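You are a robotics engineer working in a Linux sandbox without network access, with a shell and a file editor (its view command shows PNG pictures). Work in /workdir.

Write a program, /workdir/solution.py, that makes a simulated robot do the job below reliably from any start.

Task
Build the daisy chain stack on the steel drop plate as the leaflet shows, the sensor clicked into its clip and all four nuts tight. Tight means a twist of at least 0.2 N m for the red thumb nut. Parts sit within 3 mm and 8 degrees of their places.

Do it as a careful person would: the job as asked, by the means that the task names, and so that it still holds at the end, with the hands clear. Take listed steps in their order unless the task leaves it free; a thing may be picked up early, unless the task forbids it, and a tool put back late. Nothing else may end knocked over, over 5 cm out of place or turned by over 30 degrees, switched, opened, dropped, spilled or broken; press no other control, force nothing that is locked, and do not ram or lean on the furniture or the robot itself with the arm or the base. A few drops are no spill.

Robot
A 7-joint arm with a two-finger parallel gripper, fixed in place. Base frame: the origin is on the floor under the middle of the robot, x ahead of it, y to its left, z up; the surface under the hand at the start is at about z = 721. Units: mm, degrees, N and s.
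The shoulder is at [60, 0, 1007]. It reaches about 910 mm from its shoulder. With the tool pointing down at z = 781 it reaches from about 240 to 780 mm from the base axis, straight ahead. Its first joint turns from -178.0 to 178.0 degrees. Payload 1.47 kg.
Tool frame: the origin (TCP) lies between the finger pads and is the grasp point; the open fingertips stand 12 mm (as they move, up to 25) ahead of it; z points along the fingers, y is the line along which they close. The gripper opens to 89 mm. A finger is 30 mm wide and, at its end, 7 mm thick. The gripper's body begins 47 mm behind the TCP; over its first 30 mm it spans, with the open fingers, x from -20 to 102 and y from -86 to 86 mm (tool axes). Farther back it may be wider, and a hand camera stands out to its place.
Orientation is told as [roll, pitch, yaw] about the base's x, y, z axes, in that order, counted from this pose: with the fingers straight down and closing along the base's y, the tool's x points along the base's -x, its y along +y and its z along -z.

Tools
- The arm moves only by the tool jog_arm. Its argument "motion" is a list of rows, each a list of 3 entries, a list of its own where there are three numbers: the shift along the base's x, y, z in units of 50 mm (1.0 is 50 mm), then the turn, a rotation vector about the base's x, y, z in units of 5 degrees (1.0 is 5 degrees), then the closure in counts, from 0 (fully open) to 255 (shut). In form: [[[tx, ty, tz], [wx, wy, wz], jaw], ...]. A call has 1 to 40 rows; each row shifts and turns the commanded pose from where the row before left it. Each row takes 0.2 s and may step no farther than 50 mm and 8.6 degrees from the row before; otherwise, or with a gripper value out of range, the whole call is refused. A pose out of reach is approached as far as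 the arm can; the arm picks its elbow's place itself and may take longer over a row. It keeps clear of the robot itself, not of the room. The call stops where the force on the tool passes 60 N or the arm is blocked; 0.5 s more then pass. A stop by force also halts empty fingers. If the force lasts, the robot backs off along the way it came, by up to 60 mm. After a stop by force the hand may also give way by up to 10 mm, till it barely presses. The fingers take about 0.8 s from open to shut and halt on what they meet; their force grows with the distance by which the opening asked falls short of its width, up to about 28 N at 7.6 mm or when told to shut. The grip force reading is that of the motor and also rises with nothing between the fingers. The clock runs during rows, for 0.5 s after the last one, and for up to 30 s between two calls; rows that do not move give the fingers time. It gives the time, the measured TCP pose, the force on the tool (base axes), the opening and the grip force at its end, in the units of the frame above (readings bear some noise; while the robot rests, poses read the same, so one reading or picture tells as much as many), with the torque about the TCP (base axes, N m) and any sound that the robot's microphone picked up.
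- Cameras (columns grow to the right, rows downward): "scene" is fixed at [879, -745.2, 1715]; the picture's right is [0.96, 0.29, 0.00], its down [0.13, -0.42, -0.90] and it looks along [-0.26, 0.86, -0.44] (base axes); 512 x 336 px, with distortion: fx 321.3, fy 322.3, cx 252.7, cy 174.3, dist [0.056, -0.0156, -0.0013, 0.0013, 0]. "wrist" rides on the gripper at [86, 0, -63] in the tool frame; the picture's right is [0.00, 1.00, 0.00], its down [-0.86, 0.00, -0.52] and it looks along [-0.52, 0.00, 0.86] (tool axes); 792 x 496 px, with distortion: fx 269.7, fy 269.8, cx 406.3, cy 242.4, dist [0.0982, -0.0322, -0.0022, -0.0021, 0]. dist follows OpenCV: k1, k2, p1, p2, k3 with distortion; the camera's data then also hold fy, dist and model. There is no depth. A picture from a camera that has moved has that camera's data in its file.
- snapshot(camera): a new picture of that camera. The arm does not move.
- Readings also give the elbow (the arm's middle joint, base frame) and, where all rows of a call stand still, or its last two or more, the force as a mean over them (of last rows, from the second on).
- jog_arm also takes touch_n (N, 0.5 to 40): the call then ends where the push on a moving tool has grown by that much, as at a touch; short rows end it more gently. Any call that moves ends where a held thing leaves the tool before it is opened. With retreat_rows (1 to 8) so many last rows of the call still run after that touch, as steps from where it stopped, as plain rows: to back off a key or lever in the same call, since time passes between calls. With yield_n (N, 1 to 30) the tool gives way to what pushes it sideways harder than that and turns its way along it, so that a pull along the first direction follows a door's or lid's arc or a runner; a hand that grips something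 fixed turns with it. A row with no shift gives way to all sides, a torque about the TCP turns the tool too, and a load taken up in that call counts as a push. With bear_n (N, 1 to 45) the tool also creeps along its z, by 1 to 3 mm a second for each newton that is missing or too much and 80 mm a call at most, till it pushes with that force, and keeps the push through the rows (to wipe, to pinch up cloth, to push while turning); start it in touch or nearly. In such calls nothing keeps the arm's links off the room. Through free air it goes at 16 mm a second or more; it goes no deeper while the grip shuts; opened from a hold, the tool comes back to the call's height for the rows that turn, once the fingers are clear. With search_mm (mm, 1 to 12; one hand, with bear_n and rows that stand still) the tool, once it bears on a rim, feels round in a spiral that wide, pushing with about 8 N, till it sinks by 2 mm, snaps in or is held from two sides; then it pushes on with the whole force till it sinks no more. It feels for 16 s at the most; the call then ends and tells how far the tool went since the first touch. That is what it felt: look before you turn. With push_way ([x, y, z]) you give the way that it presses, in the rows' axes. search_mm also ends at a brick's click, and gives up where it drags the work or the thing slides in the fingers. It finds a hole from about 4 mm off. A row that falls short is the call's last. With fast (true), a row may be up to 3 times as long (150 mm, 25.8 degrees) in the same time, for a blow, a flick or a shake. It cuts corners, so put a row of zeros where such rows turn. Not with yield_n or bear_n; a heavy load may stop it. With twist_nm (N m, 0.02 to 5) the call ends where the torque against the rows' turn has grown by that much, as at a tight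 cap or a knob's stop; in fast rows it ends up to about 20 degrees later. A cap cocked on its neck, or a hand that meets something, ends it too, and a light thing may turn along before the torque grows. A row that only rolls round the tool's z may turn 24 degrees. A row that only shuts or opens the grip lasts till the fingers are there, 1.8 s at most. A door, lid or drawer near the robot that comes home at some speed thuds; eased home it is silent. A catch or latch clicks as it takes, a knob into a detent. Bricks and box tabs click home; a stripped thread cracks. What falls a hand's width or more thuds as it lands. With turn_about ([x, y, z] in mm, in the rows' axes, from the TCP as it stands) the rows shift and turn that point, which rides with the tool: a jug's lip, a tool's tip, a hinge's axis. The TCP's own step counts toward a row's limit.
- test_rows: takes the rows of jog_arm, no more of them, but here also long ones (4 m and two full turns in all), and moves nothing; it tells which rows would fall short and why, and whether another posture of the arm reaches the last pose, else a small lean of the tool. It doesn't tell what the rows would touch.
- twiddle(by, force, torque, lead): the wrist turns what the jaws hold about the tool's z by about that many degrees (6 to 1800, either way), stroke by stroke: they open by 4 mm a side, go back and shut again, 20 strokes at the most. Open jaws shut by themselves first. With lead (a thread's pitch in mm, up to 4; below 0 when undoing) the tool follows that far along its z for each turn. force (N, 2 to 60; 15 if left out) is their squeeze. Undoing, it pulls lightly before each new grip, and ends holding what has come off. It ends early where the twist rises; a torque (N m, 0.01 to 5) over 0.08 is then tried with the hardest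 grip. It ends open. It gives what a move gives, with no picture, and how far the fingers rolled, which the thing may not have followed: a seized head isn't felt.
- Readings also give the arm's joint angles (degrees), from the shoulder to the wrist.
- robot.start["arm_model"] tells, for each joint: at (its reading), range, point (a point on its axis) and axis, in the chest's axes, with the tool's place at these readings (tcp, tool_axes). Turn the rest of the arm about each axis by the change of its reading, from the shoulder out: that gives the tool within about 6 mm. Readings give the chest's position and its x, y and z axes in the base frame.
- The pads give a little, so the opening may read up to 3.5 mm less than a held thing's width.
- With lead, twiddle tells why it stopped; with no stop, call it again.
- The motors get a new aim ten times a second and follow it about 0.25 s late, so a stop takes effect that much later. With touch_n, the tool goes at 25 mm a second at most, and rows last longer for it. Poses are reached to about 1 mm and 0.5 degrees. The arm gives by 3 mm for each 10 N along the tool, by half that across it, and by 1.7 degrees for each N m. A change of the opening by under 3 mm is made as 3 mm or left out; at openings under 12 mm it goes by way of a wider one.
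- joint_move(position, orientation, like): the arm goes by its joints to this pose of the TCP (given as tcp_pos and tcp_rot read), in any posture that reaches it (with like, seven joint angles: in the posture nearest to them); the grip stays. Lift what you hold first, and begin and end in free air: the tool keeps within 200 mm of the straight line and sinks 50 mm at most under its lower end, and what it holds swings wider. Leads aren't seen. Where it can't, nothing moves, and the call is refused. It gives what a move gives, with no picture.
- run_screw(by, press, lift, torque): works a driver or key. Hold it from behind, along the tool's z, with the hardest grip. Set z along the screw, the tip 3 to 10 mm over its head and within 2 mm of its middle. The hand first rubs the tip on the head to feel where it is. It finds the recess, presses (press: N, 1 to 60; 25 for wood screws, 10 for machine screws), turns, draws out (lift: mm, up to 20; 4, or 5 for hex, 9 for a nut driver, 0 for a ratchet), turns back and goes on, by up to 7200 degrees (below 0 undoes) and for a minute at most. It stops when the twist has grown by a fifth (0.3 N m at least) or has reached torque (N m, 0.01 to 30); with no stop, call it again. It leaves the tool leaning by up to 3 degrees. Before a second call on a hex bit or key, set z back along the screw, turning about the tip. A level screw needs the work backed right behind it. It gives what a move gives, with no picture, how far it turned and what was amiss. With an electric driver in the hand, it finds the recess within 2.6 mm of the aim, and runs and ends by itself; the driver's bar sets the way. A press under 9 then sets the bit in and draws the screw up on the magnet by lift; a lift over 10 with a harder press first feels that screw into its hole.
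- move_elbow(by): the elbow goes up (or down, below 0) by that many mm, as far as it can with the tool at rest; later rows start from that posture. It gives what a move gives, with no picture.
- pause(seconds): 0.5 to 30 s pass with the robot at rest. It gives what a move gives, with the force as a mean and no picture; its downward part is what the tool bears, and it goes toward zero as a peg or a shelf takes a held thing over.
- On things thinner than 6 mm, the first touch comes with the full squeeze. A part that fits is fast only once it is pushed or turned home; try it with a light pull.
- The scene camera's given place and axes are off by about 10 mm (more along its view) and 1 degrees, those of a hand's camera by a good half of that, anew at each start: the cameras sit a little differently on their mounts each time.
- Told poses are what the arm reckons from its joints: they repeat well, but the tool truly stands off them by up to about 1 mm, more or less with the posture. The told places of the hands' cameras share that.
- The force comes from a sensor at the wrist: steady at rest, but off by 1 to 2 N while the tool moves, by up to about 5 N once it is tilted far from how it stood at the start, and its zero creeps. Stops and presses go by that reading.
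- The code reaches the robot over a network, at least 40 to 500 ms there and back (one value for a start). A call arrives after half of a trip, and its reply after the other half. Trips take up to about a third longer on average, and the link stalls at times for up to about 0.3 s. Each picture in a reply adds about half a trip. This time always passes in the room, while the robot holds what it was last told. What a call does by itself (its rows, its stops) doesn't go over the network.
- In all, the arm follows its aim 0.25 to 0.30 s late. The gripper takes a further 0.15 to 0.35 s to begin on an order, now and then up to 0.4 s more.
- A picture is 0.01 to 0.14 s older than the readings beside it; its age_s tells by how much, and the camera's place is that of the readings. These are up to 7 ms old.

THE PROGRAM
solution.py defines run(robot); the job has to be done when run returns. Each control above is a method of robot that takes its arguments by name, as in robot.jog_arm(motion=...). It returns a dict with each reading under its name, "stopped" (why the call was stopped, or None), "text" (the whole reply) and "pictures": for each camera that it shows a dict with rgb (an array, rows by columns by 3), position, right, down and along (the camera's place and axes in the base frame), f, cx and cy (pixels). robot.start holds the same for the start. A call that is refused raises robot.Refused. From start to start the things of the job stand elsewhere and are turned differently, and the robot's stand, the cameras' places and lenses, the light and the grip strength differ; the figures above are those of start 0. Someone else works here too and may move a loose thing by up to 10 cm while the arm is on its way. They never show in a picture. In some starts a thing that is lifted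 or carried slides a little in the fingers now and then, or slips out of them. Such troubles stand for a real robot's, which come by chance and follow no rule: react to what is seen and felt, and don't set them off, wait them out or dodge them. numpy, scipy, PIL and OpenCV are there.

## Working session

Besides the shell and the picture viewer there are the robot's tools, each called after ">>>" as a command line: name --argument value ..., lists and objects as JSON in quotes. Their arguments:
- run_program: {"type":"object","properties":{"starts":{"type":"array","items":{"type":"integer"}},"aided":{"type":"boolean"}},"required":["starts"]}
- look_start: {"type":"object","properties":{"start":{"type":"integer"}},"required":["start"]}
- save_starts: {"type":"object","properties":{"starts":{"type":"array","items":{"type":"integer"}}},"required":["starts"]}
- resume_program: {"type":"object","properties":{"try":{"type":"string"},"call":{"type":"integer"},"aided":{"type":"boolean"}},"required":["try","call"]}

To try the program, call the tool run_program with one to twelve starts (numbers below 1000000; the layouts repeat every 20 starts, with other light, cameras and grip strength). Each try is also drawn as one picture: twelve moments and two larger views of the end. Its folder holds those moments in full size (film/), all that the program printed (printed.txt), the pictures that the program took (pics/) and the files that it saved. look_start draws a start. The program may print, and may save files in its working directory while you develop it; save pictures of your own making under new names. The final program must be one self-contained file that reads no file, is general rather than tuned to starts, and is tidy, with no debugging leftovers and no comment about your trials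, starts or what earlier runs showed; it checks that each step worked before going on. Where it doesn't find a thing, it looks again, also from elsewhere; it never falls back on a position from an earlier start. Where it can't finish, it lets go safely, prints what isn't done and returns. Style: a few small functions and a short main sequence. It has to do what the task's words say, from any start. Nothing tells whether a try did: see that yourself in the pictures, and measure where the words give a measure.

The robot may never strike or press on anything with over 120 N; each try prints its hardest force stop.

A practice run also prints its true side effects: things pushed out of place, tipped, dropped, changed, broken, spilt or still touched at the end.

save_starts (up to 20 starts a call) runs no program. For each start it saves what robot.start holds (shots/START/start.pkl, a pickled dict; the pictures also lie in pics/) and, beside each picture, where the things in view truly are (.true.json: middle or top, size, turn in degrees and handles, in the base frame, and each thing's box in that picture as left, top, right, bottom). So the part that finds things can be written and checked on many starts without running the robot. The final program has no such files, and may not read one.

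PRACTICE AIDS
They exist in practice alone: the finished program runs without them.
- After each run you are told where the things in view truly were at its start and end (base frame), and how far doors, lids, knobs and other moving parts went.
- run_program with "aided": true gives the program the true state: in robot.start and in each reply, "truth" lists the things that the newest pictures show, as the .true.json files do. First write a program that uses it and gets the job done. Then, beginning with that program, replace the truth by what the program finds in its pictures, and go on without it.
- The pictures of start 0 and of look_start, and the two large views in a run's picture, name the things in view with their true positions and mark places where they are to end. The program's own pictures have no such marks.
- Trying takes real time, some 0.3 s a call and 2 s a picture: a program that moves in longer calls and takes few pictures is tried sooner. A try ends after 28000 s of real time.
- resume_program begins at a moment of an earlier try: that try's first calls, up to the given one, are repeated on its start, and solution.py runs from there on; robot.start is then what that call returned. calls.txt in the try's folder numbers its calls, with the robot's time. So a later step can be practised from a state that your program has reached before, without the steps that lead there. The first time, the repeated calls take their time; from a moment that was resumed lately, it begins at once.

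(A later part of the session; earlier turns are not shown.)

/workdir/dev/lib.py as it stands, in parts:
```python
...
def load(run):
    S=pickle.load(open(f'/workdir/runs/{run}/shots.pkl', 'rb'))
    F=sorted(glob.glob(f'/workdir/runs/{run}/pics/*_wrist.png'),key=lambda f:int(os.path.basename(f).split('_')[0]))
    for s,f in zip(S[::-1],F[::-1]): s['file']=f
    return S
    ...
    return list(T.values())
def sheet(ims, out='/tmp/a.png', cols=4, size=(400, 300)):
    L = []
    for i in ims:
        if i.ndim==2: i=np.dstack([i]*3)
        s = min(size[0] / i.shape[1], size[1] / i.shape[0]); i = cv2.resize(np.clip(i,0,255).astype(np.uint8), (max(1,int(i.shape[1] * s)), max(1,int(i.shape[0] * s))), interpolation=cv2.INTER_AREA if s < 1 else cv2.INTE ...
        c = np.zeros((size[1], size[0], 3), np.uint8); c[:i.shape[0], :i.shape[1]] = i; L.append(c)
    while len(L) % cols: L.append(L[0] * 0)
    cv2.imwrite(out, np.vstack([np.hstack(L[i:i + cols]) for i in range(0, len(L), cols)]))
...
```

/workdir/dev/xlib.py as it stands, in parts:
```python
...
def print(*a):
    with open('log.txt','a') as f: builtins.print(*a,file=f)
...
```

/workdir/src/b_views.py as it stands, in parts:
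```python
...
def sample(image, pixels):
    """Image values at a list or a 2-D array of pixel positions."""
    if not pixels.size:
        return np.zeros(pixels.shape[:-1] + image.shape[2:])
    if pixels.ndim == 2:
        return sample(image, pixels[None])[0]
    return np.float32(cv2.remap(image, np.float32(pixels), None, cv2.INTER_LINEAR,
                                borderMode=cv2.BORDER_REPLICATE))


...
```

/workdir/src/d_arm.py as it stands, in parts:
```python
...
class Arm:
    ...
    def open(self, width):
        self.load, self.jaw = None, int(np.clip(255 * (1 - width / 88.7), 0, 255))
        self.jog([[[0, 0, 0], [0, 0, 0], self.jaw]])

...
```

>>> run_program --starts '[200,201,202,203,204,205,206,207,208,209]'

```text
start 200: the program ran to its end; ended at 1608 s after 918 calls; force stops 0; side effects: none; picture: runs/023_start200/film.png
truly, at the start (base frame, mm): short silver spacer middle [575.0, 107.0, 727.0], turned 97.0 degrees; long brass spacer middle [501.0, 48.0, 733.0], turned -11.0 degrees; short silver spacer middle [384.0, 263.0, 727.0], turned -134.0 degrees; long brass spacer middle [672.0, 185.0, 733.0], turned 96.0 degrees; short silver spacer middle [521.0, 422.0, 727.0], turned 19.0 degrees; long brass spacer middle [669.0, 334.0, 733.0], turned 76.0 degrees; short silver spacer middle [505.0, 367.0, 727.0], turned 122.0 degrees; long brass spacer middle [390.0, 141.0, 733.0], turned -80.0 degrees; green daisy chain board middle [160.0, 468.0, 729.0], turned -82.0 degrees; blue daisy chain board middle [278.0, 623.0, 729.0], turned 11.0 degrees; red thumb nut middle [523.0, 319.0, 735.0], turned 55.0 degrees; red thumb nut middle [264.0, 258.0, 729.0], turned -124.0 degrees; red thumb nut middle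 [336.0, 230.0, 729.0], turned 4.0 degrees; red thumb nut middle [568.0, 243.0, 735.0], turned -75.0 degrees; purple shock sensor middle [404.0, 525.0, 729.0], turned -177.0 degrees; steel drop plate middle [360.0, 387.0, 751.0], turned -43.0 degrees
truly, at the end (base frame, mm): green daisy chain board middle [350.0, 397.0, 755.0], turned -45.0 degrees; blue daisy chain board middle [349.0, 397.0, 781.0], turned -45.0 degrees; red thumb nut middle [329.0, 458.0, 782.0], turned 110.0 degrees; red thumb nut middle [289.0, 416.0, 782.0], turned -14.0 degrees; red thumb nut middle [409.0, 379.0, 782.0], turned 125.0 degrees; red thumb nut middle [369.0, 338.0, 782.0], turned 69.0 degrees; purple shock sensor middle [417.0, 331.0, 747.0], turned -46.0 degrees; steel drop plate middle [360.0, 387.0, 751.0], turned -44.0 degrees; daisy chain stack leaflet middle [585.0, 604.0, 854.0], turned -45.0 degrees; red test lead middle [621.0, 44.0, 724.0]

start 201: the program ran to its end; ended at 1310 s after 809 calls; force stops 0; side effects: none; picture: runs/023_start201/film.png
truly, at the start (base frame, mm): short silver spacer middle [557.0, 139.0, 719.0], turned -111.0 degrees; long brass spacer middle [476.0, 162.0, 725.0], turned 107.0 degrees; short silver spacer middle [528.0, 396.0, 719.0], turned 1.0 degrees; long brass spacer middle [494.0, 488.0, 725.0], turned 125.0 degrees; short silver spacer middle [411.0, 616.0, 719.0], turned 116.0 degrees; long brass spacer middle [507.0, 118.0, 725.0], turned 48.0 degrees; long brass spacer middle [571.0, 352.0, 731.0], turned -51.0 degrees; green daisy chain board middle [148.0, 531.0, 721.0], turned -78.0 degrees; blue daisy chain board middle [290.0, 654.0, 721.0], turned -152.0 degrees; red thumb nut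 middle [640.0, 159.0, 720.0], turned 166.0 degrees; red thumb nut middle [342.0, 360.0, 720.0], turned -16.0 degrees; red thumb nut middle [543.0, 531.0, 720.0], turned -3.0 degrees; red thumb nut middle [391.0, 308.0, 720.0], turned -68.0 degrees; purple shock sensor middle [453.0, 531.0, 721.0], turned -45.0 degrees; red test lead middle [681.0, 62.0, 715.0]; red banana plug middle [747.0, 150.0, 719.0], turned -38.0 degrees
truly, at the end (base frame, mm): green daisy chain board middle [383.0, 460.0, 747.0], turned -41.0 degrees; blue daisy chain board middle [383.0, 461.0, 773.0], turned -42.0 degrees; red thumb nut middle [406.0, 401.0, 773.0], turned -6.0 degrees; red thumb nut middle [361.0, 519.0, 773.0], turned 52.0 degrees; red thumb nut middle [322.0, 476.0, 773.0], turned -90.0 degrees; red thumb nut middle [445.0, 445.0, 773.0], turned 92.0 degrees; purple shock sensor middle [454.0, 397.0, 739.0], turned 139.0 degrees; steel drop plate middle [395.0, 450.0, 743.0], turned -42.0 degrees

start 202: the program ran to its end; ended at 1384 s after 792 calls; force stops 0; side effects: none; picture: runs/023_start202/film.png
truly, at the start (base frame, mm): short silver spacer middle [326.0, 324.0, 732.0], turned -9.0 degrees; long brass spacer middle [525.0, 196.0, 738.0], turned 16.0 degrees; short silver spacer middle [557.0, 109.0, 738.0], turned 113.0 degrees; long brass spacer middle [685.0, 29.0, 738.0], turned 94.0 degrees; short silver spacer middle [591.0, 378.0, 732.0], turned 142.0 degrees; long brass spacer middle [794.0, 117.0, 738.0], turned -120.0 degrees; short silver spacer middle [433.0, 76.0, 732.0], turned -4.0 degrees; long brass spacer middle [737.0, 90.0, 738.0], turned -150.0 degrees; green daisy chain board middle [270.0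, 412.0, 735.0], turned -142.0 degrees; blue daisy chain board middle [392.0, 598.0, 735.0], turned 39.0 degrees; red thumb nut middle [641.0, 335.0, 734.0], turned 155.0 degrees; red thumb nut middle [678.0, 277.0, 734.0], turned 138.0 degrees; red thumb nut middle [558.0, 340.0, 734.0], turned 61.0 degrees; red thumb nut middle [345.0, 229.0, 734.0], turned 73.0 degrees; purple shock sensor middle [392.0, 491.0, 734.0], turned -117.0 degrees; steel drop plate middle [449.0, 304.0, 757.0], turned -49.0 degrees
truly, at the end (base frame, mm): green daisy chain board middle [438.0, 315.0, 761.0], turned -50.0 degrees; blue daisy chain board middle [440.0, 316.0, 786.0], turned 131.0 degrees; red thumb nut middle [381.0, 340.0, 787.0], turned 99.0 degrees; red thumb nut middle [454.0, 254.0, 787.0], turned 82.0 degrees; red thumb nut middle [425.0, 377.0, 787.0], turned -171.0 degrees; red thumb nut middle [498.0, 292.0, 787.0], turned -167.0 degrees; purple shock sensor middle [501.0, 243.0, 753.0], turned 132.0 degrees; steel drop plate middle [450.0, 304.0, 757.0], turned -50.0 degrees; daisy chain stack leaflet middle [744.0, 444.0, 859.0], turned -49.0 degrees

start 203: the program ran to its end; ended at 2082 s after 1094 calls; force stops 0; side effects: ds nut on the floor; picture: runs/023_start203/film.png
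truly, at the start (base frame, mm): short silver spacer middle [439.0, 235.0, 725.0], turned 90.0 degrees; long brass spacer middle [289.0, 306.0, 725.0], turned 82.0 degrees; short silver spacer middle [474.0, 283.0, 725.0], turned -164.0 degrees; long brass spacer middle [509.0, 165.0, 725.0], turned 148.0 degrees; short silver spacer middle [545.0, 545.0, 719.0], turned -126.0 degrees; long brass spacer middle [548.0, 354.0, 731.0], turned -165.0 degrees; short silver spacer middle [605.0, 302.0, 719.0], turned 132.0 degrees; long brass spacer middle [722.0, 396.0, 725.0], turned -71.0 degrees; green daisy chain board middle [129.0, 594.0, 721.0], turned 35.0 degrees; blue daisy chain board middle [220.0, 460.0, 721.0], turned -71.0 degrees; red thumb nut middle [442.0, 608.0, 720.0], turned 99.0 degrees; red thumb nut middle [508.0, 391.0, 727.0], turned 71.0 degrees; red thumb nut middle [344.0, 401.0, 720.0], turned -128.0 degrees; red thumb nut middle [369.0, 240.0, 720.0], turned 174.0 degrees; purple shock sensor middle [273.0, 752.0, 721.0], turned -167.0 degrees; steel drop plate middle [354.0, 512.0, 743.0], turned -47.0 degrees
truly, at the end (base frame, mm): long brass spacer middle [328.0, 584.0, 752.0], turned 90.0 degrees; long brass spacer middle [285.0, 545.0, 752.0], turned -165.0 degrees; long brass spacer middle [403.0, 501.0, 752.0], turned 54.0 degrees; long brass spacer middle [361.0, 462.0, 752.0], turned 135.0 degrees; green daisy chain board middle [344.0, 523.0, 747.0], turned -48.0 degrees; blue daisy chain board middle [344.0, 522.0, 773.0], turned -48.0 degrees; red thumb nut middle [328.0, 584.0, 773.0], turned 61.0 degrees; red thumb nut middle [403.0, 501.0, 773.0], turned -115.0 degrees; red thumb nut middle [285.0, 544.0, 773.0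], turned -34.0 degrees; purple shock sensor middle [408.0, 453.0, 739.0], turned 42.0 degrees; steel drop plate middle [355.0, 511.0, 743.0], turned -48.0 degrees
Stopped: no loose thumb nut was found. Not fitted: thumb nut

start 204: the program ran to its end; ended at 1262 s after 824 calls; force stops 0; side effects: none; picture: runs/023_start204/film.png
truly, at the start (base frame, mm): short silver spacer middle [396.0, 295.0, 730.0], turned -89.0 degrees; long brass spacer middle [439.0, 541.0, 736.0], turned 90.0 degrees; short silver spacer middle [483.0, 193.0, 736.0], turned -99.0 degrees; long brass spacer middle [513.0, 536.0, 736.0], turned 78.0 degrees; short silver spacer middle [680.0, 295.0, 730.0], turned 30.0 degrees; long brass spacer middle [468.0, 464.0, 736.0], turned 104.0 degrees; short silver spacer middle [311.0, 337.0, 730.0], turned 126.0 degrees; long brass spacer middle [241.0, 354.0, 736.0], turned -178.0 degrees; green daisy chain board middle [313.0, 782.0, 732.0], turned 44.0 degrees; blue daisy chain board middle [247.0, 648.0, 732.0], turned -32.0 degrees; red thumb nut middle [500.0, 293.0, 737.0], turned -120.0 degrees; red thumb nut middle [720.0, 247.0, 731.0], turned 1.0 degrees; red thumb nut middle [532.0, 140.0, 731.0], turned 168.0 degrees; red thumb nut middle [336.0, 285.0, 731.0], turned -166.0 degrees; purple shock sensor middle [420.0, 624.0, 732.0], turned 70.0 degrees; steel drop plate middle [373.0, 451.0, 754.0], turned -46.0 degrees
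truly, at the end (base frame, mm): long brass spacer middle [380.0, 403.0, 763.0], turned -168.0 degrees; green daisy chain board middle [363.0, 463.0, 758.0], turned -46.0 degrees; blue daisy chain board middle [362.0, 463.0, 783.0], turned -46.0 degrees; red thumb nut middle [422.0, 443.0, 784.0], turned 21.0 degrees; red thumb nut middle [380.0, 403.0, 784.0], turned -16.0 degrees; red thumb nut middle [303.0, 484.0, 784.0], turned -5.0 degrees; red thumb nut middle [344.0, 524.0, 784.0], turned -31.0 degrees; purple shock sensor middle [428.0, 395.0, 750.0], turned 133.0 degrees; steel drop plate middle [373.0, 452.0, 754.0], turned -46.0 degrees; red banana plug middle [673.0, 193.0, 730.0], turned -48.0 degrees; red test lead middle [599.0, 77.0, 726.0]; daisy chain stack leaflet middle [600.0, 670.0, 856.0], turned -46.0 degrees

start 205: the program ran to its end; ended at 1203 s after 792 calls; force stops 0; side effects: none; picture: runs/023_start205/film.png
truly, at the start (base frame, mm): short silver spacer middle [508.0, 194.0, 730.0], turned 119.0 degrees; long brass spacer middle [268.0, 279.0, 736.0], turned -22.0 degrees; short silver spacer middle [255.0, 374.0, 730.0], turned -22.0 degrees; long brass spacer middle [316.0, 684.0, 736.0], turned 144.0 degrees; short silver spacer middle [387.0, 180.0, 730.0], turned 178.0 degrees; long brass spacer middle [310.0, 373.0, 736.0], turned -85.0 degrees; short silver spacer middle [581.0, 250.0, 730.0], turned 164.0 degrees; long brass spacer middle [283.0, 338.0, 736.0], turned 51.0 degrees; green daisy chain board middle [109.0, 461.0, 732.0], turned 97.0 degrees; blue daisy chain board middle [203.0, 661.0, 732.0], turned 56.0 degrees; red thumb nut middle [428.0, 318.0, 737.0], turned 4.0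 degrees; red thumb nut middle [452.0, 514.0, 731.0], turned -122.0 degrees; red thumb nut middle [442.0, 626.0, 731.0], turned 108.0 degrees; red thumb nut middle [395.0, 601.0, 731.0], turned 123.0 degrees; purple shock sensor middle [127.0, 712.0, 732.0], turned 1.0 degrees; steel drop plate middle [289.0, 500.0, 754.0], turned -39.0 degrees
truly, at the end (base frame, mm): green daisy chain board middle [277.0, 510.0, 758.0], turned -39.0 degrees; blue daisy chain board middle [276.0, 511.0, 784.0], turned -39.0 degrees; red thumb nut middle [215.0, 524.0, 784.0], turned 160.0 degrees; red thumb nut middle [252.0, 569.0, 784.0], turned 152.0 degrees; red thumb nut middle [301.0, 453.0, 784.0], turned 38.0 degrees; red thumb nut middle [338.0, 498.0, 784.0], turned 51.0 degrees; purple shock sensor middle [350.0, 451.0, 750.0], turned 50.0 degrees; steel drop plate middle [289.0, 501.0, 754.0], turned -39.0 degrees

start 206: the program ran to its end; ended at 1347 s after 814 calls; force stops 0; side effects: none; picture: runs/023_start206/film.png
truly, at the start (base frame, mm): short silver spacer middle [704.0, -23.0, 733.0], turned -159.0 degrees; long brass spacer middle [620.0, 376.0, 739.0], turned 113.0 degrees; short silver spacer middle [579.0, -78.0, 733.0], turned -21.0 degrees; long brass spacer middle [489.0, 108.0, 739.0], turned -177.0 degrees; short silver spacer middle [388.0, 238.0, 733.0], turned 12.0 degrees; long brass spacer middle [316.0, -6.0, 739.0], turned 146.0 degrees; short silver spacer middle [615.0, 47.0, 739.0], turned 73.0 degrees; long brass spacer middle [378.0, 325.0, 739.0], turned -148.0 degrees; green daisy chain board middle [322.0, 437.0, 736.0], turned -112.0 degrees; blue daisy chain board middle [553.0, 470.0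, 736.0], turned -178.0 degrees; red thumb nut middle [639.0, 217.0, 735.0], turned 7.0 degrees; red thumb nut middle [468.0, -109.0, 735.0], turned 18.0 degrees; red thumb nut middle [482.0, 26.0, 741.0], turned -144.0 degrees; red thumb nut middle [323.0, 146.0, 735.0], turned 140.0 degrees; purple shock sensor middle [637.0, 324.0, 735.0], turned 24.0 degrees; red test lead middle [423.0, -221.0, 730.0]
truly, at the end (base frame, mm): green daisy chain board middle [470.0, 247.0, 762.0], turned -85.0 degrees; blue daisy chain board middle [470.0, 247.0, 787.0], turned -84.0 degrees; red thumb nut middle [436.0, 300.0, 788.0], turned 12.0 degrees; red thumb nut middle [447.0, 189.0, 788.0], turned -140.0 degrees; red thumb nut middle [505.0, 194.0, 788.0], turned -162.0 degrees; red thumb nut middle [494.0, 306.0, 788.0], turned -93.0 degrees; purple shock sensor middle [479.0, 153.0, 753.0], turned -84.0 degrees; steel drop plate middle [472.0, 231.0, 758.0], turned -85.0 degrees; daisy chain stack leaflet middle [803.0, 319.0, 860.0], turned -91.0 degrees; red banana plug middle [538.0, -189.0, 733.0], turned -84.0 degrees

start 207: the program ran to its end; ended at 1291 s after 809 calls; force stops 0; side effects: none; picture: runs/023_start207/film.png
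truly, at the start (base frame, mm): short silver spacer middle [188.0, 343.0, 716.0], turned -35.0 degrees; long brass spacer middle [352.0, 515.0, 722.0], turned 100.0 degrees; short silver spacer middle [380.0, 453.0, 716.0], turned 123.0 degrees; long brass spacer middle [381.0, 133.0, 722.0], turned 32.0 degrees; short silver spacer middle [100.0, 477.0, 716.0], turned 26.0 degrees; long brass spacer middle [331.0, 208.0, 722.0], turned -6.0 degrees; short silver spacer middle [582.0, 424.0, 716.0], turned -25.0 degrees; long brass spacer middle [156.0, 371.0, 722.0], turned 116.0 degrees; green daisy chain board middle [10.0, 618.0, 719.0], turned 145.0 degrees; blue daisy chain board middle [313.0, 657.0, 719.0], turned 125.0 degrees; red thumb nut middle [80.0, 424.0, 718.0], turned 138.0 degrees; red thumb nut middle [532.0, 285.0, 718.0], turned 159.0 degrees; red thumb nut middle [278.0, 314.0, 718.0], turned -37.0 degrees; purple shock sensor middle [144.0, 568.0, 718.0], turned -173.0 degrees; steel drop plate middle [248.0, 487.0, 741.0], turned -41.0 degrees
truly, at the end (base frame, mm): green daisy chain board middle [237.0, 497.0, 745.0], turned -41.0 degrees; blue daisy chain board middle [237.0, 496.0, 770.0], turned -41.0 degrees; red thumb nut middle [260.0, 438.0, 771.0], turned -93.0 degrees; red thumb nut middle [298.0, 482.0, 771.0], turned -118.0 degrees; red thumb nut middle [175.0, 512.0, 771.0], turned -31.0 degrees; red thumb nut middle [214.0, 555.0, 771.0], turned 28.0 degrees; purple shock sensor middle [308.0, 434.0, 737.0], turned 49.0 degrees; steel drop plate middle [249.0, 486.0, 741.0], turned -41.0 degrees; red banana plug middle [527.0, 239.0, 717.0], turned 25.0 degrees

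start 208: the program ran to its end; ended at 1160 s after 778 calls; force stops 0; side effects: none; picture: runs/023_start208/film.png
truly, at the start (base frame, mm): short silver spacer middle [501.0, 464.0, 719.0], turned 3.0 degrees; long brass spacer middle [459.0, 365.0, 731.0], turned -175.0 degrees; short silver spacer middle [382.0, 409.0, 719.0], turned 66.0 degrees; long brass spacer middle [449.0, 507.0, 725.0], turned -163.0 degrees; short silver spacer middle [430.0, 137.0, 719.0], turned -111.0 degrees; long brass spacer middle [457.0, 281.0, 731.0], turned 104.0 degrees; long brass spacer middle [546.0, 441.0, 725.0], turned 162.0 degrees; green daisy chain board middle [34.0, 497.0, 721.0], turned 4.0 degrees; blue daisy chain board middle [115.0, 654.0, 721.0], turned -60.0 degrees; red thumb nut middle [361.0, 593.0, 720.0], turned -69.0 degrees; red thumb nut middle [535.0, 277.0, 720.0], turned -46.0 degrees; red thumb nut middle [408.0, 464.0, 720.0], turned 49.0 degrees; red thumb nut middle [320.0, 327.0, 720.0], turned 155.0 degrees; purple shock sensor middle [311.0, 536.0, 721.0], turned 154.0 degrees; steel drop plate middle [258.0, 455.0, 743.0], turned -38.0 degrees; red banana plug middle [644.0, 194.0, 719.0], turned -33.0 degrees
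truly, at the end (base frame, mm): green daisy chain board middle [245.0, 464.0, 747.0], turned -38.0 degrees; blue daisy chain board middle [245.0, 464.0, 772.0], turned -38.0 degrees; red thumb nut middle [183.0, 477.0, 773.0], turned -83.0 degrees; red thumb nut middle [271.0, 407.0, 773.0], turned 109.0 degrees; red thumb nut middle [307.0, 453.0, 773.0], turned -179.0 degrees; red thumb nut middle [219.0, 522.0, 773.0], turned -148.0 degrees; purple shock sensor middle [320.0, 406.0, 739.0], turned -37.0 degrees; steel drop plate middle [258.0, 455.0, 743.0], turned -38.0 degrees; daisy chain stack leaflet middle [491.0, 701.0, 845.0], turned -33.0 degrees

start 209: the program ran to its end; ended at 1832 s after 1009 calls; force stops 0; side effects: none; picture: runs/023_start209/film.png
truly, at the start (base frame, mm): short silver spacer middle [425.0, 554.0, 727.0], turned 14.0 degrees; long brass spacer middle [624.0, 281.0, 733.0], turned -154.0 degrees; short silver spacer middle [479.0, 72.0, 727.0], turned 169.0 degrees; long brass spacer middle [677.0, 280.0, 733.0], turned -44.0 degrees; short silver spacer middle [146.0, 398.0, 727.0], turned 48.0 degrees; long brass spacer middle [629.0, 399.0, 733.0], turned 125.0 degrees; short silver spacer middle [46.0, 550.0, 727.0], turned -130.0 degrees; long brass spacer middle [398.0, 147.0, 733.0], turned 100.0 degrees; green daisy chain board middle [262.0, 335.0, 729.0], turned -45.0 degrees; blue daisy chain board middle [193.0, 636.0, 729.0], turned -44.0 degrees; red thumb nut middle [383.0, 597.0, 728.0], turned -30.0 degrees; red thumb nut middle [662.0, 473.0, 728.0], turned 133.0 degrees; red thumb nut middle [311.0, 602.0, 728.0], turned -132.0 degrees; red thumb nut middle [452.0, 493.0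, 728.0], turned 179.0 degrees; purple shock sensor middle [116.0, 525.0, 729.0], turned -156.0 degrees; steel drop plate middle [315.0, 463.0, 751.0], turned -45.0 degrees
truly, at the end (base frame, mm): green daisy chain board middle [301.0, 476.0, 755.0], turned -46.0 degrees; blue daisy chain board middle [300.0, 476.0, 780.0], turned -46.0 degrees; red thumb nut middle [241.0, 496.0, 781.0], turned -93.0 degrees; red thumb nut middle [319.0, 416.0, 781.0], turned 61.0 degrees; red thumb nut middle [283.0, 537.0, 781.0], turned 142.0 degrees; red thumb nut middle [361.0, 457.0, 781.0], turned -133.0 degrees; purple shock sensor middle [367.0, 408.0, 747.0], turned -136.0 degrees; steel drop plate middle [312.0, 465.0, 751.0], turned -46.0 degrees; red banana plug middle [592.0, 218.0, 727.0], turned -50.0 degrees; red test lead middle [516.0, 110.0, 723.0]; daisy chain stack leaflet middle [540.0, 697.0, 853.0], turned -46.0 degrees
```

```bash
cd /workdir/runs/023_start203 && ls; ls pics | wc -l; head -c 1500 calls.txt; echo; grep -n -i "left the tool\|thud" calls.txt | cut -c1-300 | head; cat /workdir/dev/P.py /workdir/dev/M
```

```text
calls.txt
film
film.png
pics
printed.txt
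solution.py
570
1 1.0 s jog_arm
2 5.0 s joint_move
3 7.8 s jog_arm
4 8.3 s snapshot
5 10.3 s jog_arm
6 10.7 s snapshot
7 12.8 s jog_arm
8 13.2 s snapshot
9 15.3 s jog_arm
10 15.8 s snapshot
11 17.7 s jog_arm
12 18.2 s snapshot
13 20.9 s jog_arm
14 21.3 s snapshot
15 23.7 s jog_arm
16 24.1 s snapshot
17 26.6 s jog_arm
18 27.0 s snapshot
19 29.4 s jog_arm
20 29.9 s snapshot
21 32.3 s jog_arm
22 32.8 s snapshot
23 37.1 s jog_arm
24 37.6 s snapshot
25 40.9 s jog_arm
26 41.4 s snapshot
27 44.8 s jog_arm
28 45.2 s snapshot
29 48.7 s jog_arm
30 49.2 s snapshot
31 52.4 s jog_arm
32 52.8 s snapshot
33 85.2 s jog_arm
34 90.9 s jog_arm
35 92.8 s jog_arm
36 95.9 s jog_arm
37 99.2 s jog_arm
38 101.0 s jog_arm
39 102.4 s jog_arm
40 103.0 s snapshot
41 104.5 s jog_arm
42 105.0 s snapshot
43 107.3 s jog_arm
44 111.0 s jog_arm
45 111.6 s snapshot
46 114.2 s jog_arm
47 114.8 s snapshot
48 115.8 s test_rows
49 118.8 s jog_arm
50 126.6 s jog_arm
51 130.1 s jog_arm
52 130.5 s snapshot
53 133.8 s jog_arm
54 135.6 s jog_arm
55 136.0 s snapshot
56 138.2 s jog_arm
57 139.6 s test_rows
58 144.9 s jog_arm
59 148.7 s jog_arm
60 152.6 s jog_arm
61 154.2 s jog_arm
62 156.0 s jog_arm
63 157.8 s jog_arm
64 159.2 s move_elbow
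65 161.0 s jog_arm
66 162.5 s jog_arm
67 163.1 s snapshot
68 164.9 s jog_arm
69 165.3 s snapshot
70 166.4 s test_rows
71 168.1 s jog_arm
72 171.7 s jog_arm
73 175.1 s jog_arm
74 175.6 s snapshot
75 178.9 s jog_arm
76 180.7 s jog_arm
77 181.2 s snapshot
78 183.2 s jog_arm
79 184.4 s test_rows
80 188.3 s
# python dev/P.py run n n n ... : whole pictures with plate / load outlines
exec(open('/workdir/dev/lib.py').read())
run=sys.argv[1]; ns=list(map(int,sys.argv[2:])); ims=[]
for s in load(run):
    if s['n'] in ns:
        v=shot(run,s); im=np.clip(v.rgb*v.gain,0,255).astype(np.uint8)[...,::-1].copy()
        if os.environ.get('O'):
          for o in [unpk(s['plate']), s['load'] and held(s)]:
            if o:
                for u in v.edges_of(o)[1]: cv2.circle(im,tuple(int(a) for a in u*16),8,(255,255,0),-1,cv2.LINE_AA,4)
        cv2.putText(im,str(s['n']),(5,25),0,.8,(0,0,255),2); ims.append(im)
sheet(ims,cols=min(len(ims),2 if len(ims)<=4 else 3),size=(792,496) if len(ims)<=4 else (560,350))
#!/bin/bash
# M runprefix : mishaps and step times
for d in /workdir/runs/$1*; do echo "== $(basename $d) done at: $(grep DONE $d/log.txt | awk '{printf "%s ",$2}')"; grep "MISHAP\|INJECTED\|NUTCHECK\|REFUSED\|CRASH\|Error" $d/log.txt | grep -v "MISHAP.*slipped" | sed -E 's/MISHAP //; s/(INJECTED DROP [a-z]+) .*/\1/; s/fetch\.//; s/__init__//' | cut -c1-150 | awk '{k=$0; sub(/^[0-9]+ [0-9]+ /,"",k); if(k==p){printf ",%s",$1}else{printf "\n  %s @%s",k,$1}; p=k} END{print ""}' | grep .; done
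```

View /workdir/runs/023_start203/film.png

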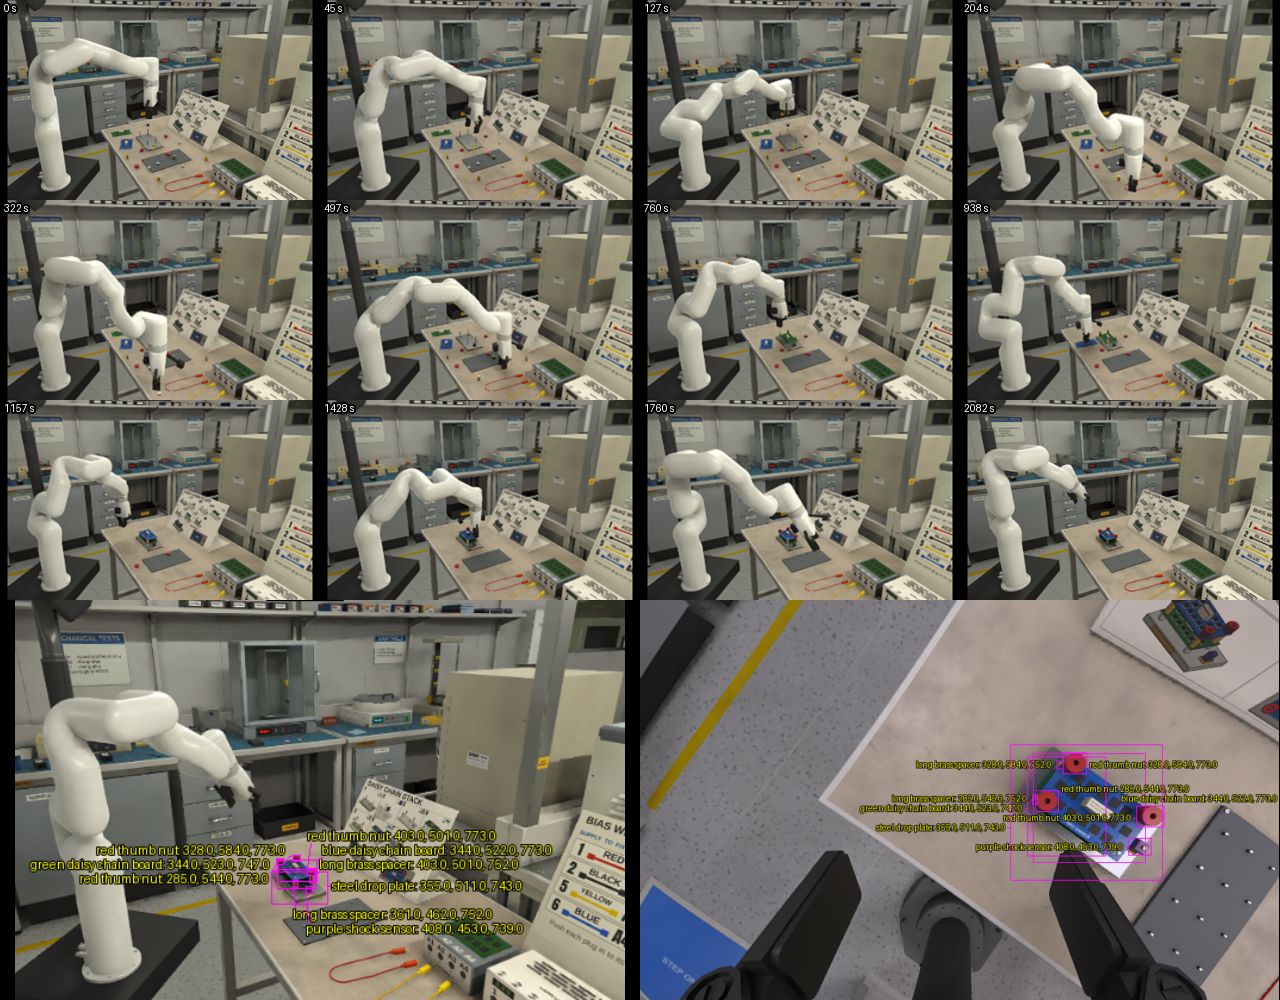

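```bash
cd /workdir/runs/023_start203 && ls pics | head -4; awk '$2>1000{printf "%s:%d%s ",$1,$2,substr($4,1,1)=="j"&&$4=="jog_arm"?"":substr($4,1,2)}' calls.txt
```

```text
000_scene.json
000_scene.png
000_wrist.json
000_wrist.png
517:1001 518:1003 519:1003sn 520:1006 521:1006sn 522:1009 523:1012 524:1013sn 525:1015 526:1015sn 527:1017te 528:1019 529:1021 530:1024 531:1024sn 532:1028 533:1029 534:1030sn 535:1032 536:1034 537:1036 538:1038 539:1040 540:1040sn 541:1042 542:1042sn 543:1044 544:1046 545:1047sn 546:1048 547:1049sn 548:1051te 549:1052 550:1054 551:1057 552:1057sn 553:1061 554:1063 555:1063sn 556:1065 557:1066te 558:1070 559:1071 560:1073mo 561:1075 562:1076 563:1077sn 564:1079 565:1079sn 566:1081 567:1085 568:1086sn 569:1088 570:1088sn 571:1090 572:1091sn 573:1093 574:1094sn 575:1095te 576:1097 577:1105 578:1108 579:1109sn 580:1112 581:1114 582:1114sn 583:1117 584:1117te 585:1123 586:1127 587:1131 588:1133 589:1135 590:1137 591:1138 592:1139sn 593:1141 594:1141sn 595:1142te 596:1144 597:1146 598:1149 599:1149sn 600:1153 601:1154 602:1155sn 603:1157 604:1162 605:1163sn 606:1164 607:1166 608:1166sn 609:1168 610:1169 611:1171 612:1177 613:1178 614:1181 615:1183 616:1186 617:1187 618:1189 619:1193 620:1195 621:1198 622:1200 623:1201 624:1206 625:1208 626:1212 627:1213 628:1215 629:1219 630:1222 631:1226 632:1227 633:1229 634:1232 635:1234 636:1238 637:1239 638:1241 639:1245 640:1247 641:1251 642:1252 643:1254 644:1259 645:1261 646:1263 647:1267 648:1268 649:1270 650:1274 651:1276 652:1278 653:1279 654:1281 655:1282 656:1283 657:1285 658:1286 659:1287 660:1288 661:1289 662:1291 663:1292 664:1293 665:1294 666:1296 667:1297 668:1299 669:1301 670:1301sn 671:1303 672:1303sn 673:1305mo 674:1306 675:1312 676:1313sn 677:1315 678:1316sn 679:1317te 680:1320 681:1321 682:1324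 683:1325sn 684:1328 685:1330 686:1330sn 687:1332 688:1334 689:1336 690:1339 691:1339sn 692:1342 693:1342sn 694:1344 695:1346 696:1346sn 697:1348 698:1349sn 699:1353 700:1354sn 701:1355 702:1356sn 703:1357te 704:1359 705:1360 706:1364 707:1364sn 708:1368 709:1369 710:1370sn 711:1372 712:1379 713:1379sn 714:1381 715:1382 716:1383sn 717:1384 718:1385 719:1388 720:1394 721:1395 722:1397 723:1399 724:1403 725:1404 726:1405 727:1410 728:1412 729:1415 730:1417 731:1418 732:1422 733:1424 734:1427 735:1428 736:1430 737:1434 738:1436 739:1440 740:1441 741:1443 742:1447 743:1449 744:1452 745:1453 746:1456 747:1459 748:1461 749:1464 750:1466 751:1467 752:1471 753:1472 754:1476 755:1477 756:1479 757:1483 758:1485 759:1487 760:1488 761:1490 762:1491 763:1492 764:1494 765:1495 766:1496 767:1497 768:1499 769:1500 770:1502 771:1504 772:1505sn 773:1507 774:1508sn 775:1510mo 776:1511 777:1517 778:1517sn 779:1519 780:1519sn 781:1521te 782:1523 783:1524 784:1528 785:1528sn 786:1532 787:1533 788:1534sn 789:1536 790:1542 791:1543sn 792:1544 793:1546 794:1546sn 795:1548 796:1549 797:1552 798:1557 799:1559 800:1562 801:1563 802:1567 803:1568 804:1570 805:1574 806:1577 807:1580 808:1582 809:1583 810:1587 811:1588 812:1592 813:1593 814:1595 815:1600 816:1603 817:1606 818:1608 819:1609 820:1613 821:1614 822:1618 823:1619 824:1621 825:1625 826:1627 827:1630 828:1632 829:1634 830:1637 831:1639 832:1643 833:1644 834:1645 835:1647 836:1650 837:1651 838:1654 839:1655 840:1656 841:1657 842:1659 843:1660 844:1661 845:1662 846:1663 847:1665 848:1666 849:1667 850:1668 851:1669 852:1671 853:1672 854:1674 855:1676 856:1677sn 857:1678 858:1679sn 859:1681mo 860:1683 861:1684 862:1686 863:1690jo 864:1692 865:1693sn 866:1695 867:1695sn 868:1697 869:1698sn 870:1700 871:1700sn 872:1702 873:1703sn 874:1706 875:1706sn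 876:1709 877:1709sn 878:1712 879:1712sn 880:1714 881:1715sn 882:1718 883:1718sn 884:1727 885:1728 886:1731 887:1731sn 888:1733 889:1733sn 890:1735 891:1736 892:1738 893:1740jo 894:1743 895:1743sn 896:1745 897:1746sn 898:1748 899:1748sn 900:1751 901:1751sn 902:1753 903:1754sn 904:1756 905:1757sn 906:1759 907:1759sn 908:1762 909:1762sn 910:1765 911:1765sn 912:1768 913:1768sn 914:1777 915:1779 916:1781 917:1781sn 918:1783 919:1784sn 920:1785 921:1786 922:1789 923:1790jo 924:1793 925:1793sn 926:1795 927:1796sn 928:1798 929:1798sn 930:1800 931:1801sn 932:1803 933:1804sn 934:1806 935:1807sn 936:1809 937:1810sn 938:1812 939:1813sn 940:1815 941:1816sn 942:1818 943:1819sn 944:1828 945:1829 946:1833 947:1833sn 948:1835 949:1835sn 950:1837 951:1838 952:1840 953:1842jo 954:1845 955:1845sn 956:1847 957:1848sn 958:1850 959:1851sn 960:1853 961:1853sn 962:1855 963:1856sn 964:1859 965:1859sn 966:1862 967:1862sn 968:1864 969:1865sn 970:1867 971:1868sn 972:1870 973:1871sn 974:1879 975:1881 976:1884 977:1884sn 978:1886 979:1886sn 980:1888 981:1889 982:1891 983:1893jo 984:1896 985:1896sn 986:1899 987:1899sn 988:1902 989:1902sn 990:1904 991:1905sn 992:1907 993:1908sn 994:1910 995:1910sn 996:1913 997:1913sn 998:1917 999:1917sn 1000:1920 1001:1920sn 1002:1923 1003:1923sn 1004:1933 1005:1934 1006:1936 1007:1937sn 1008:1938 1009:1939sn 1010:1940 1011:1941 1012:1943 1013:1945jo 1014:1948 1015:1948sn 1016:1950 1017:1950sn 1018:1953 1019:1953sn 1020:1955 1021:1955sn 1022:1958 1023:1958sn 1024:1961 1025:1961sn 1026:1964 1027:1964sn 1028:1966 1029:1967sn 1030:1969 1031:1970sn 1032:1972 1033:1973sn 1034:1983 1035:1984 1036:1987 1037:1988sn 1038:1990 1039:1990sn 1040:1992 1041:1993 1042:1995 1043:1997jo 1044:2000 1045:2000sn 1046:2002 1047:2002sn 1048:2004 1049:2005sn 1050:2007 1051:2007sn 1052:2009 1053:2010sn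 1054:2013 1055:2013sn 1056:2016 1057:2016sn 1058:2019 1059:2019sn 1060:2021 1061:2022sn 1062:2024 1063:2025sn 1064:2031 1065:2033 1066:2036 1067:2036sn 1068:2038 1069:2038sn 1070:2040 1071:2041 1072:2043 1073:2045jo 1074:2048 1075:2048sn 1076:2050 1077:2051sn 1078:2053 1079:2053sn 1080:2055 1081:2056sn 1082:2058 1083:2059sn 1084:2061 1085:2061sn 1086:2064 1087:2064sn 1088:2067 1089:2067sn 1090:2069 1091:2070sn 1092:2072 1093:2073sn 1094:2081 
```

```bash
cd /workdir && cat > dev/Q.py <<'EOF'
# python dev/Q.py run call call ... : pictures of a clean run
import sys,glob,cv2,numpy as np,json
d=glob.glob('/workdir/runs/'+sys.argv[1]+'*')[0]
sn=[int(l.split()[0]) for l in open(d+'/calls.txt') if 'snapshot' in l]
fs=sorted(glob.glob(d+'/pics/*_wrist.png'))[1:]
ims=[]
for n in map(int,sys.argv[2:]):
    f=fs[sn.index(n)]; im=cv2.imread(f); j=json.load(open(f[:-3]+'json'))
    cv2.putText(im,'%d %s'%(n,np.round(j['position']).astype(int)),(5,30),0,1,(0,0,255),2); ims.append(im)
c=2 if len(ims)<=4 else 3 if len(ims)<=9 else 4
sz={2:(792,496),3:(560,350),4:(440,275)}[c]
ims=[cv2.resize(i,sz,interpolation=cv2.INTER_AREA) for i in ims]
while len(ims)%c: ims.append(0*ims[0])
cv2.imwrite('/tmp/a.png',np.vstack([np.hstack(ims[i:i+c]) for i in range(0,len(ims),c)]))
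print(len(sn),len(fs))
EOF
python dev/Q.py 023_start203 524 531 534 540 547 552 555 563 568 572 579 582 592 599 602 605
```

```text
283 283
```

View /tmp/a.png

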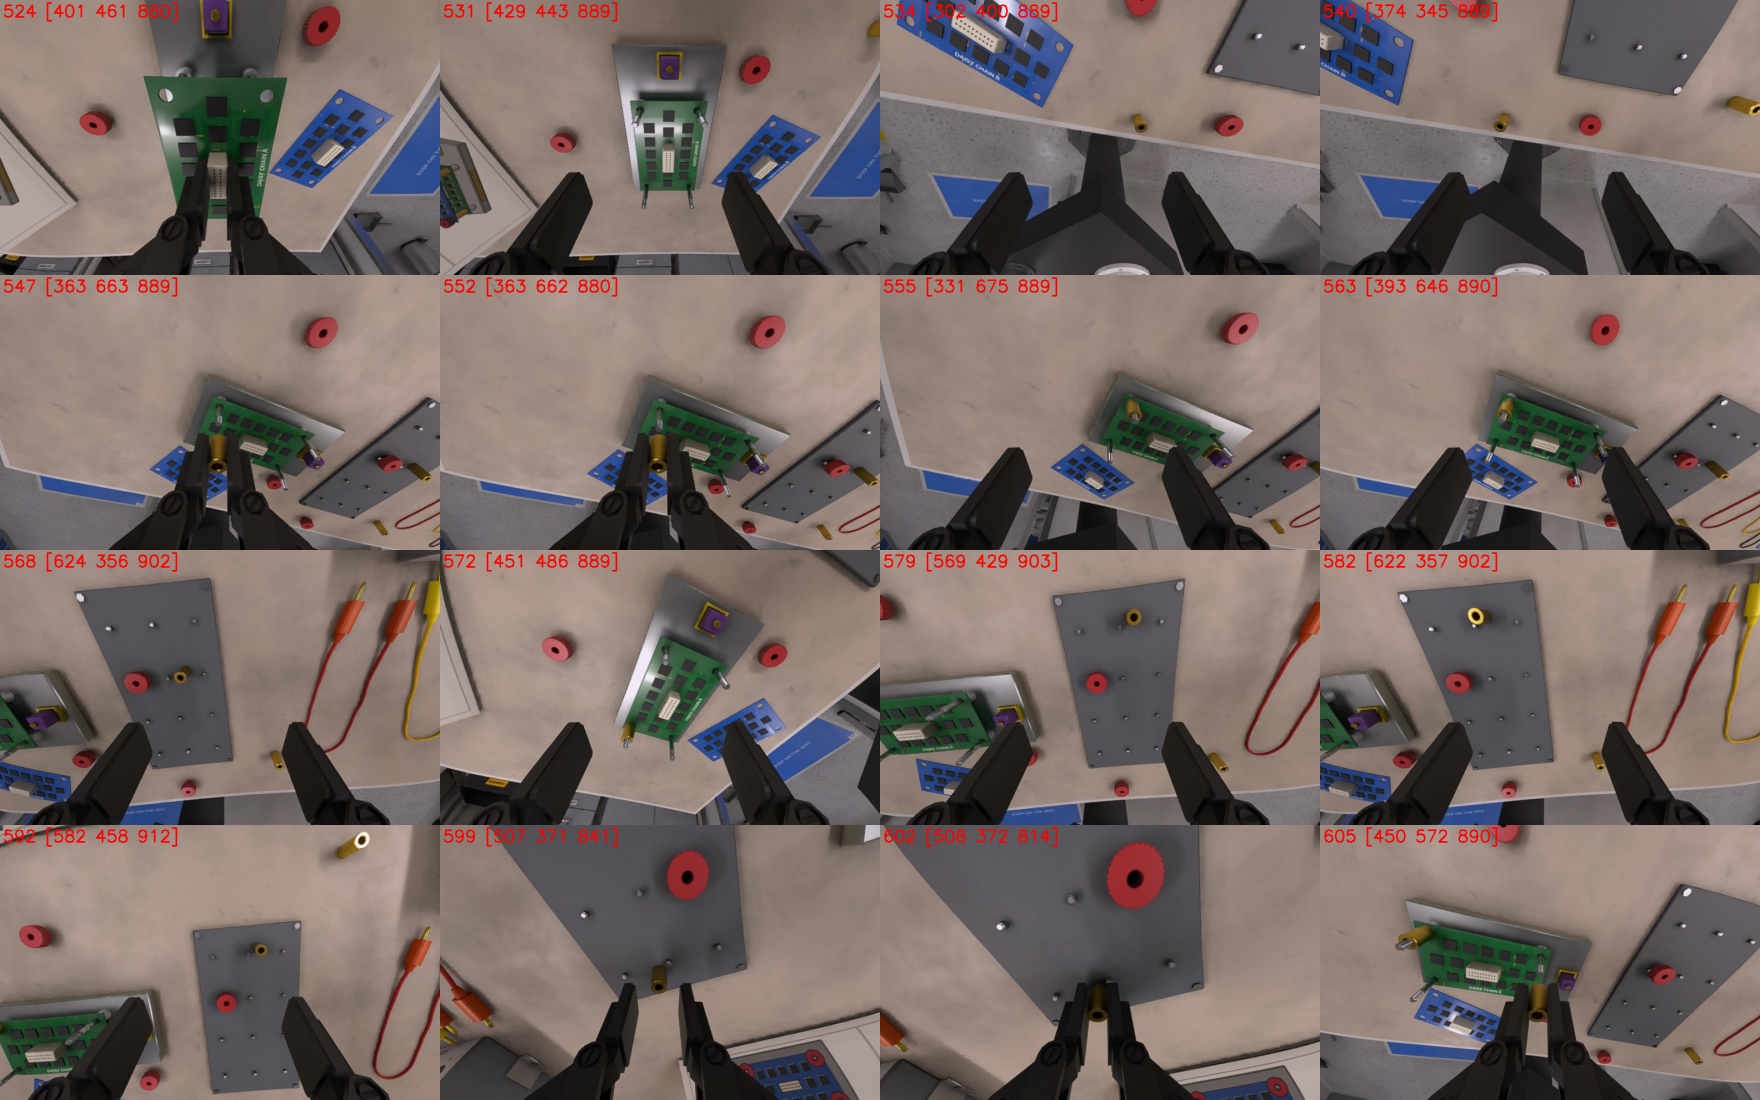

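```bash
cd /workdir && ls runs/023_start203/pics/*wrist.png | xargs -n1 basename | sed -n '1,6p;278,290p'; grep -n "def shot" -A6 dev/lib.py
```

```text
000_wrist.png
005_wrist.png
008_wrist.png
010_wrist.png
013_wrist.png
015_wrist.png
983_wrist.png
989_wrist.png
991_wrist.png
993_wrist.png
995_wrist.png
997_wrist.png
999_wrist.png
42:def shot(run,s,load=False):
43-    """View of a logged shot"""
44-    s['pic']['rgb']=cv2.imread(s['file'])[...,::-1].copy()
45-    return mkview(s,s['mount'],s['gain'])
46-def held(s): return unpk(s['load']).carried_by(np.array(s['r']['tcp_pos']),rpy(s['r']['tcp_rot']))
47-def survey_views(run,n=15):
48-    """The first views of a run, from the picture files alone."""
```

```bash
cd /workdir && sed -i "s#fs=sorted(glob.glob(d+'/pics/\*_wrist.png'))\[1:\]#fs=sorted(glob.glob(d+'/pics/*_wrist.png'),key=lambda f:int(f.split('/')[-1].split('_')[0]))[1:]#" dev/Q.py && python dev/Q.py 023_start203 524 531 534 540 547 552 555 563 568 572 579 582 592 599 602 605
```

```text
283 283
```

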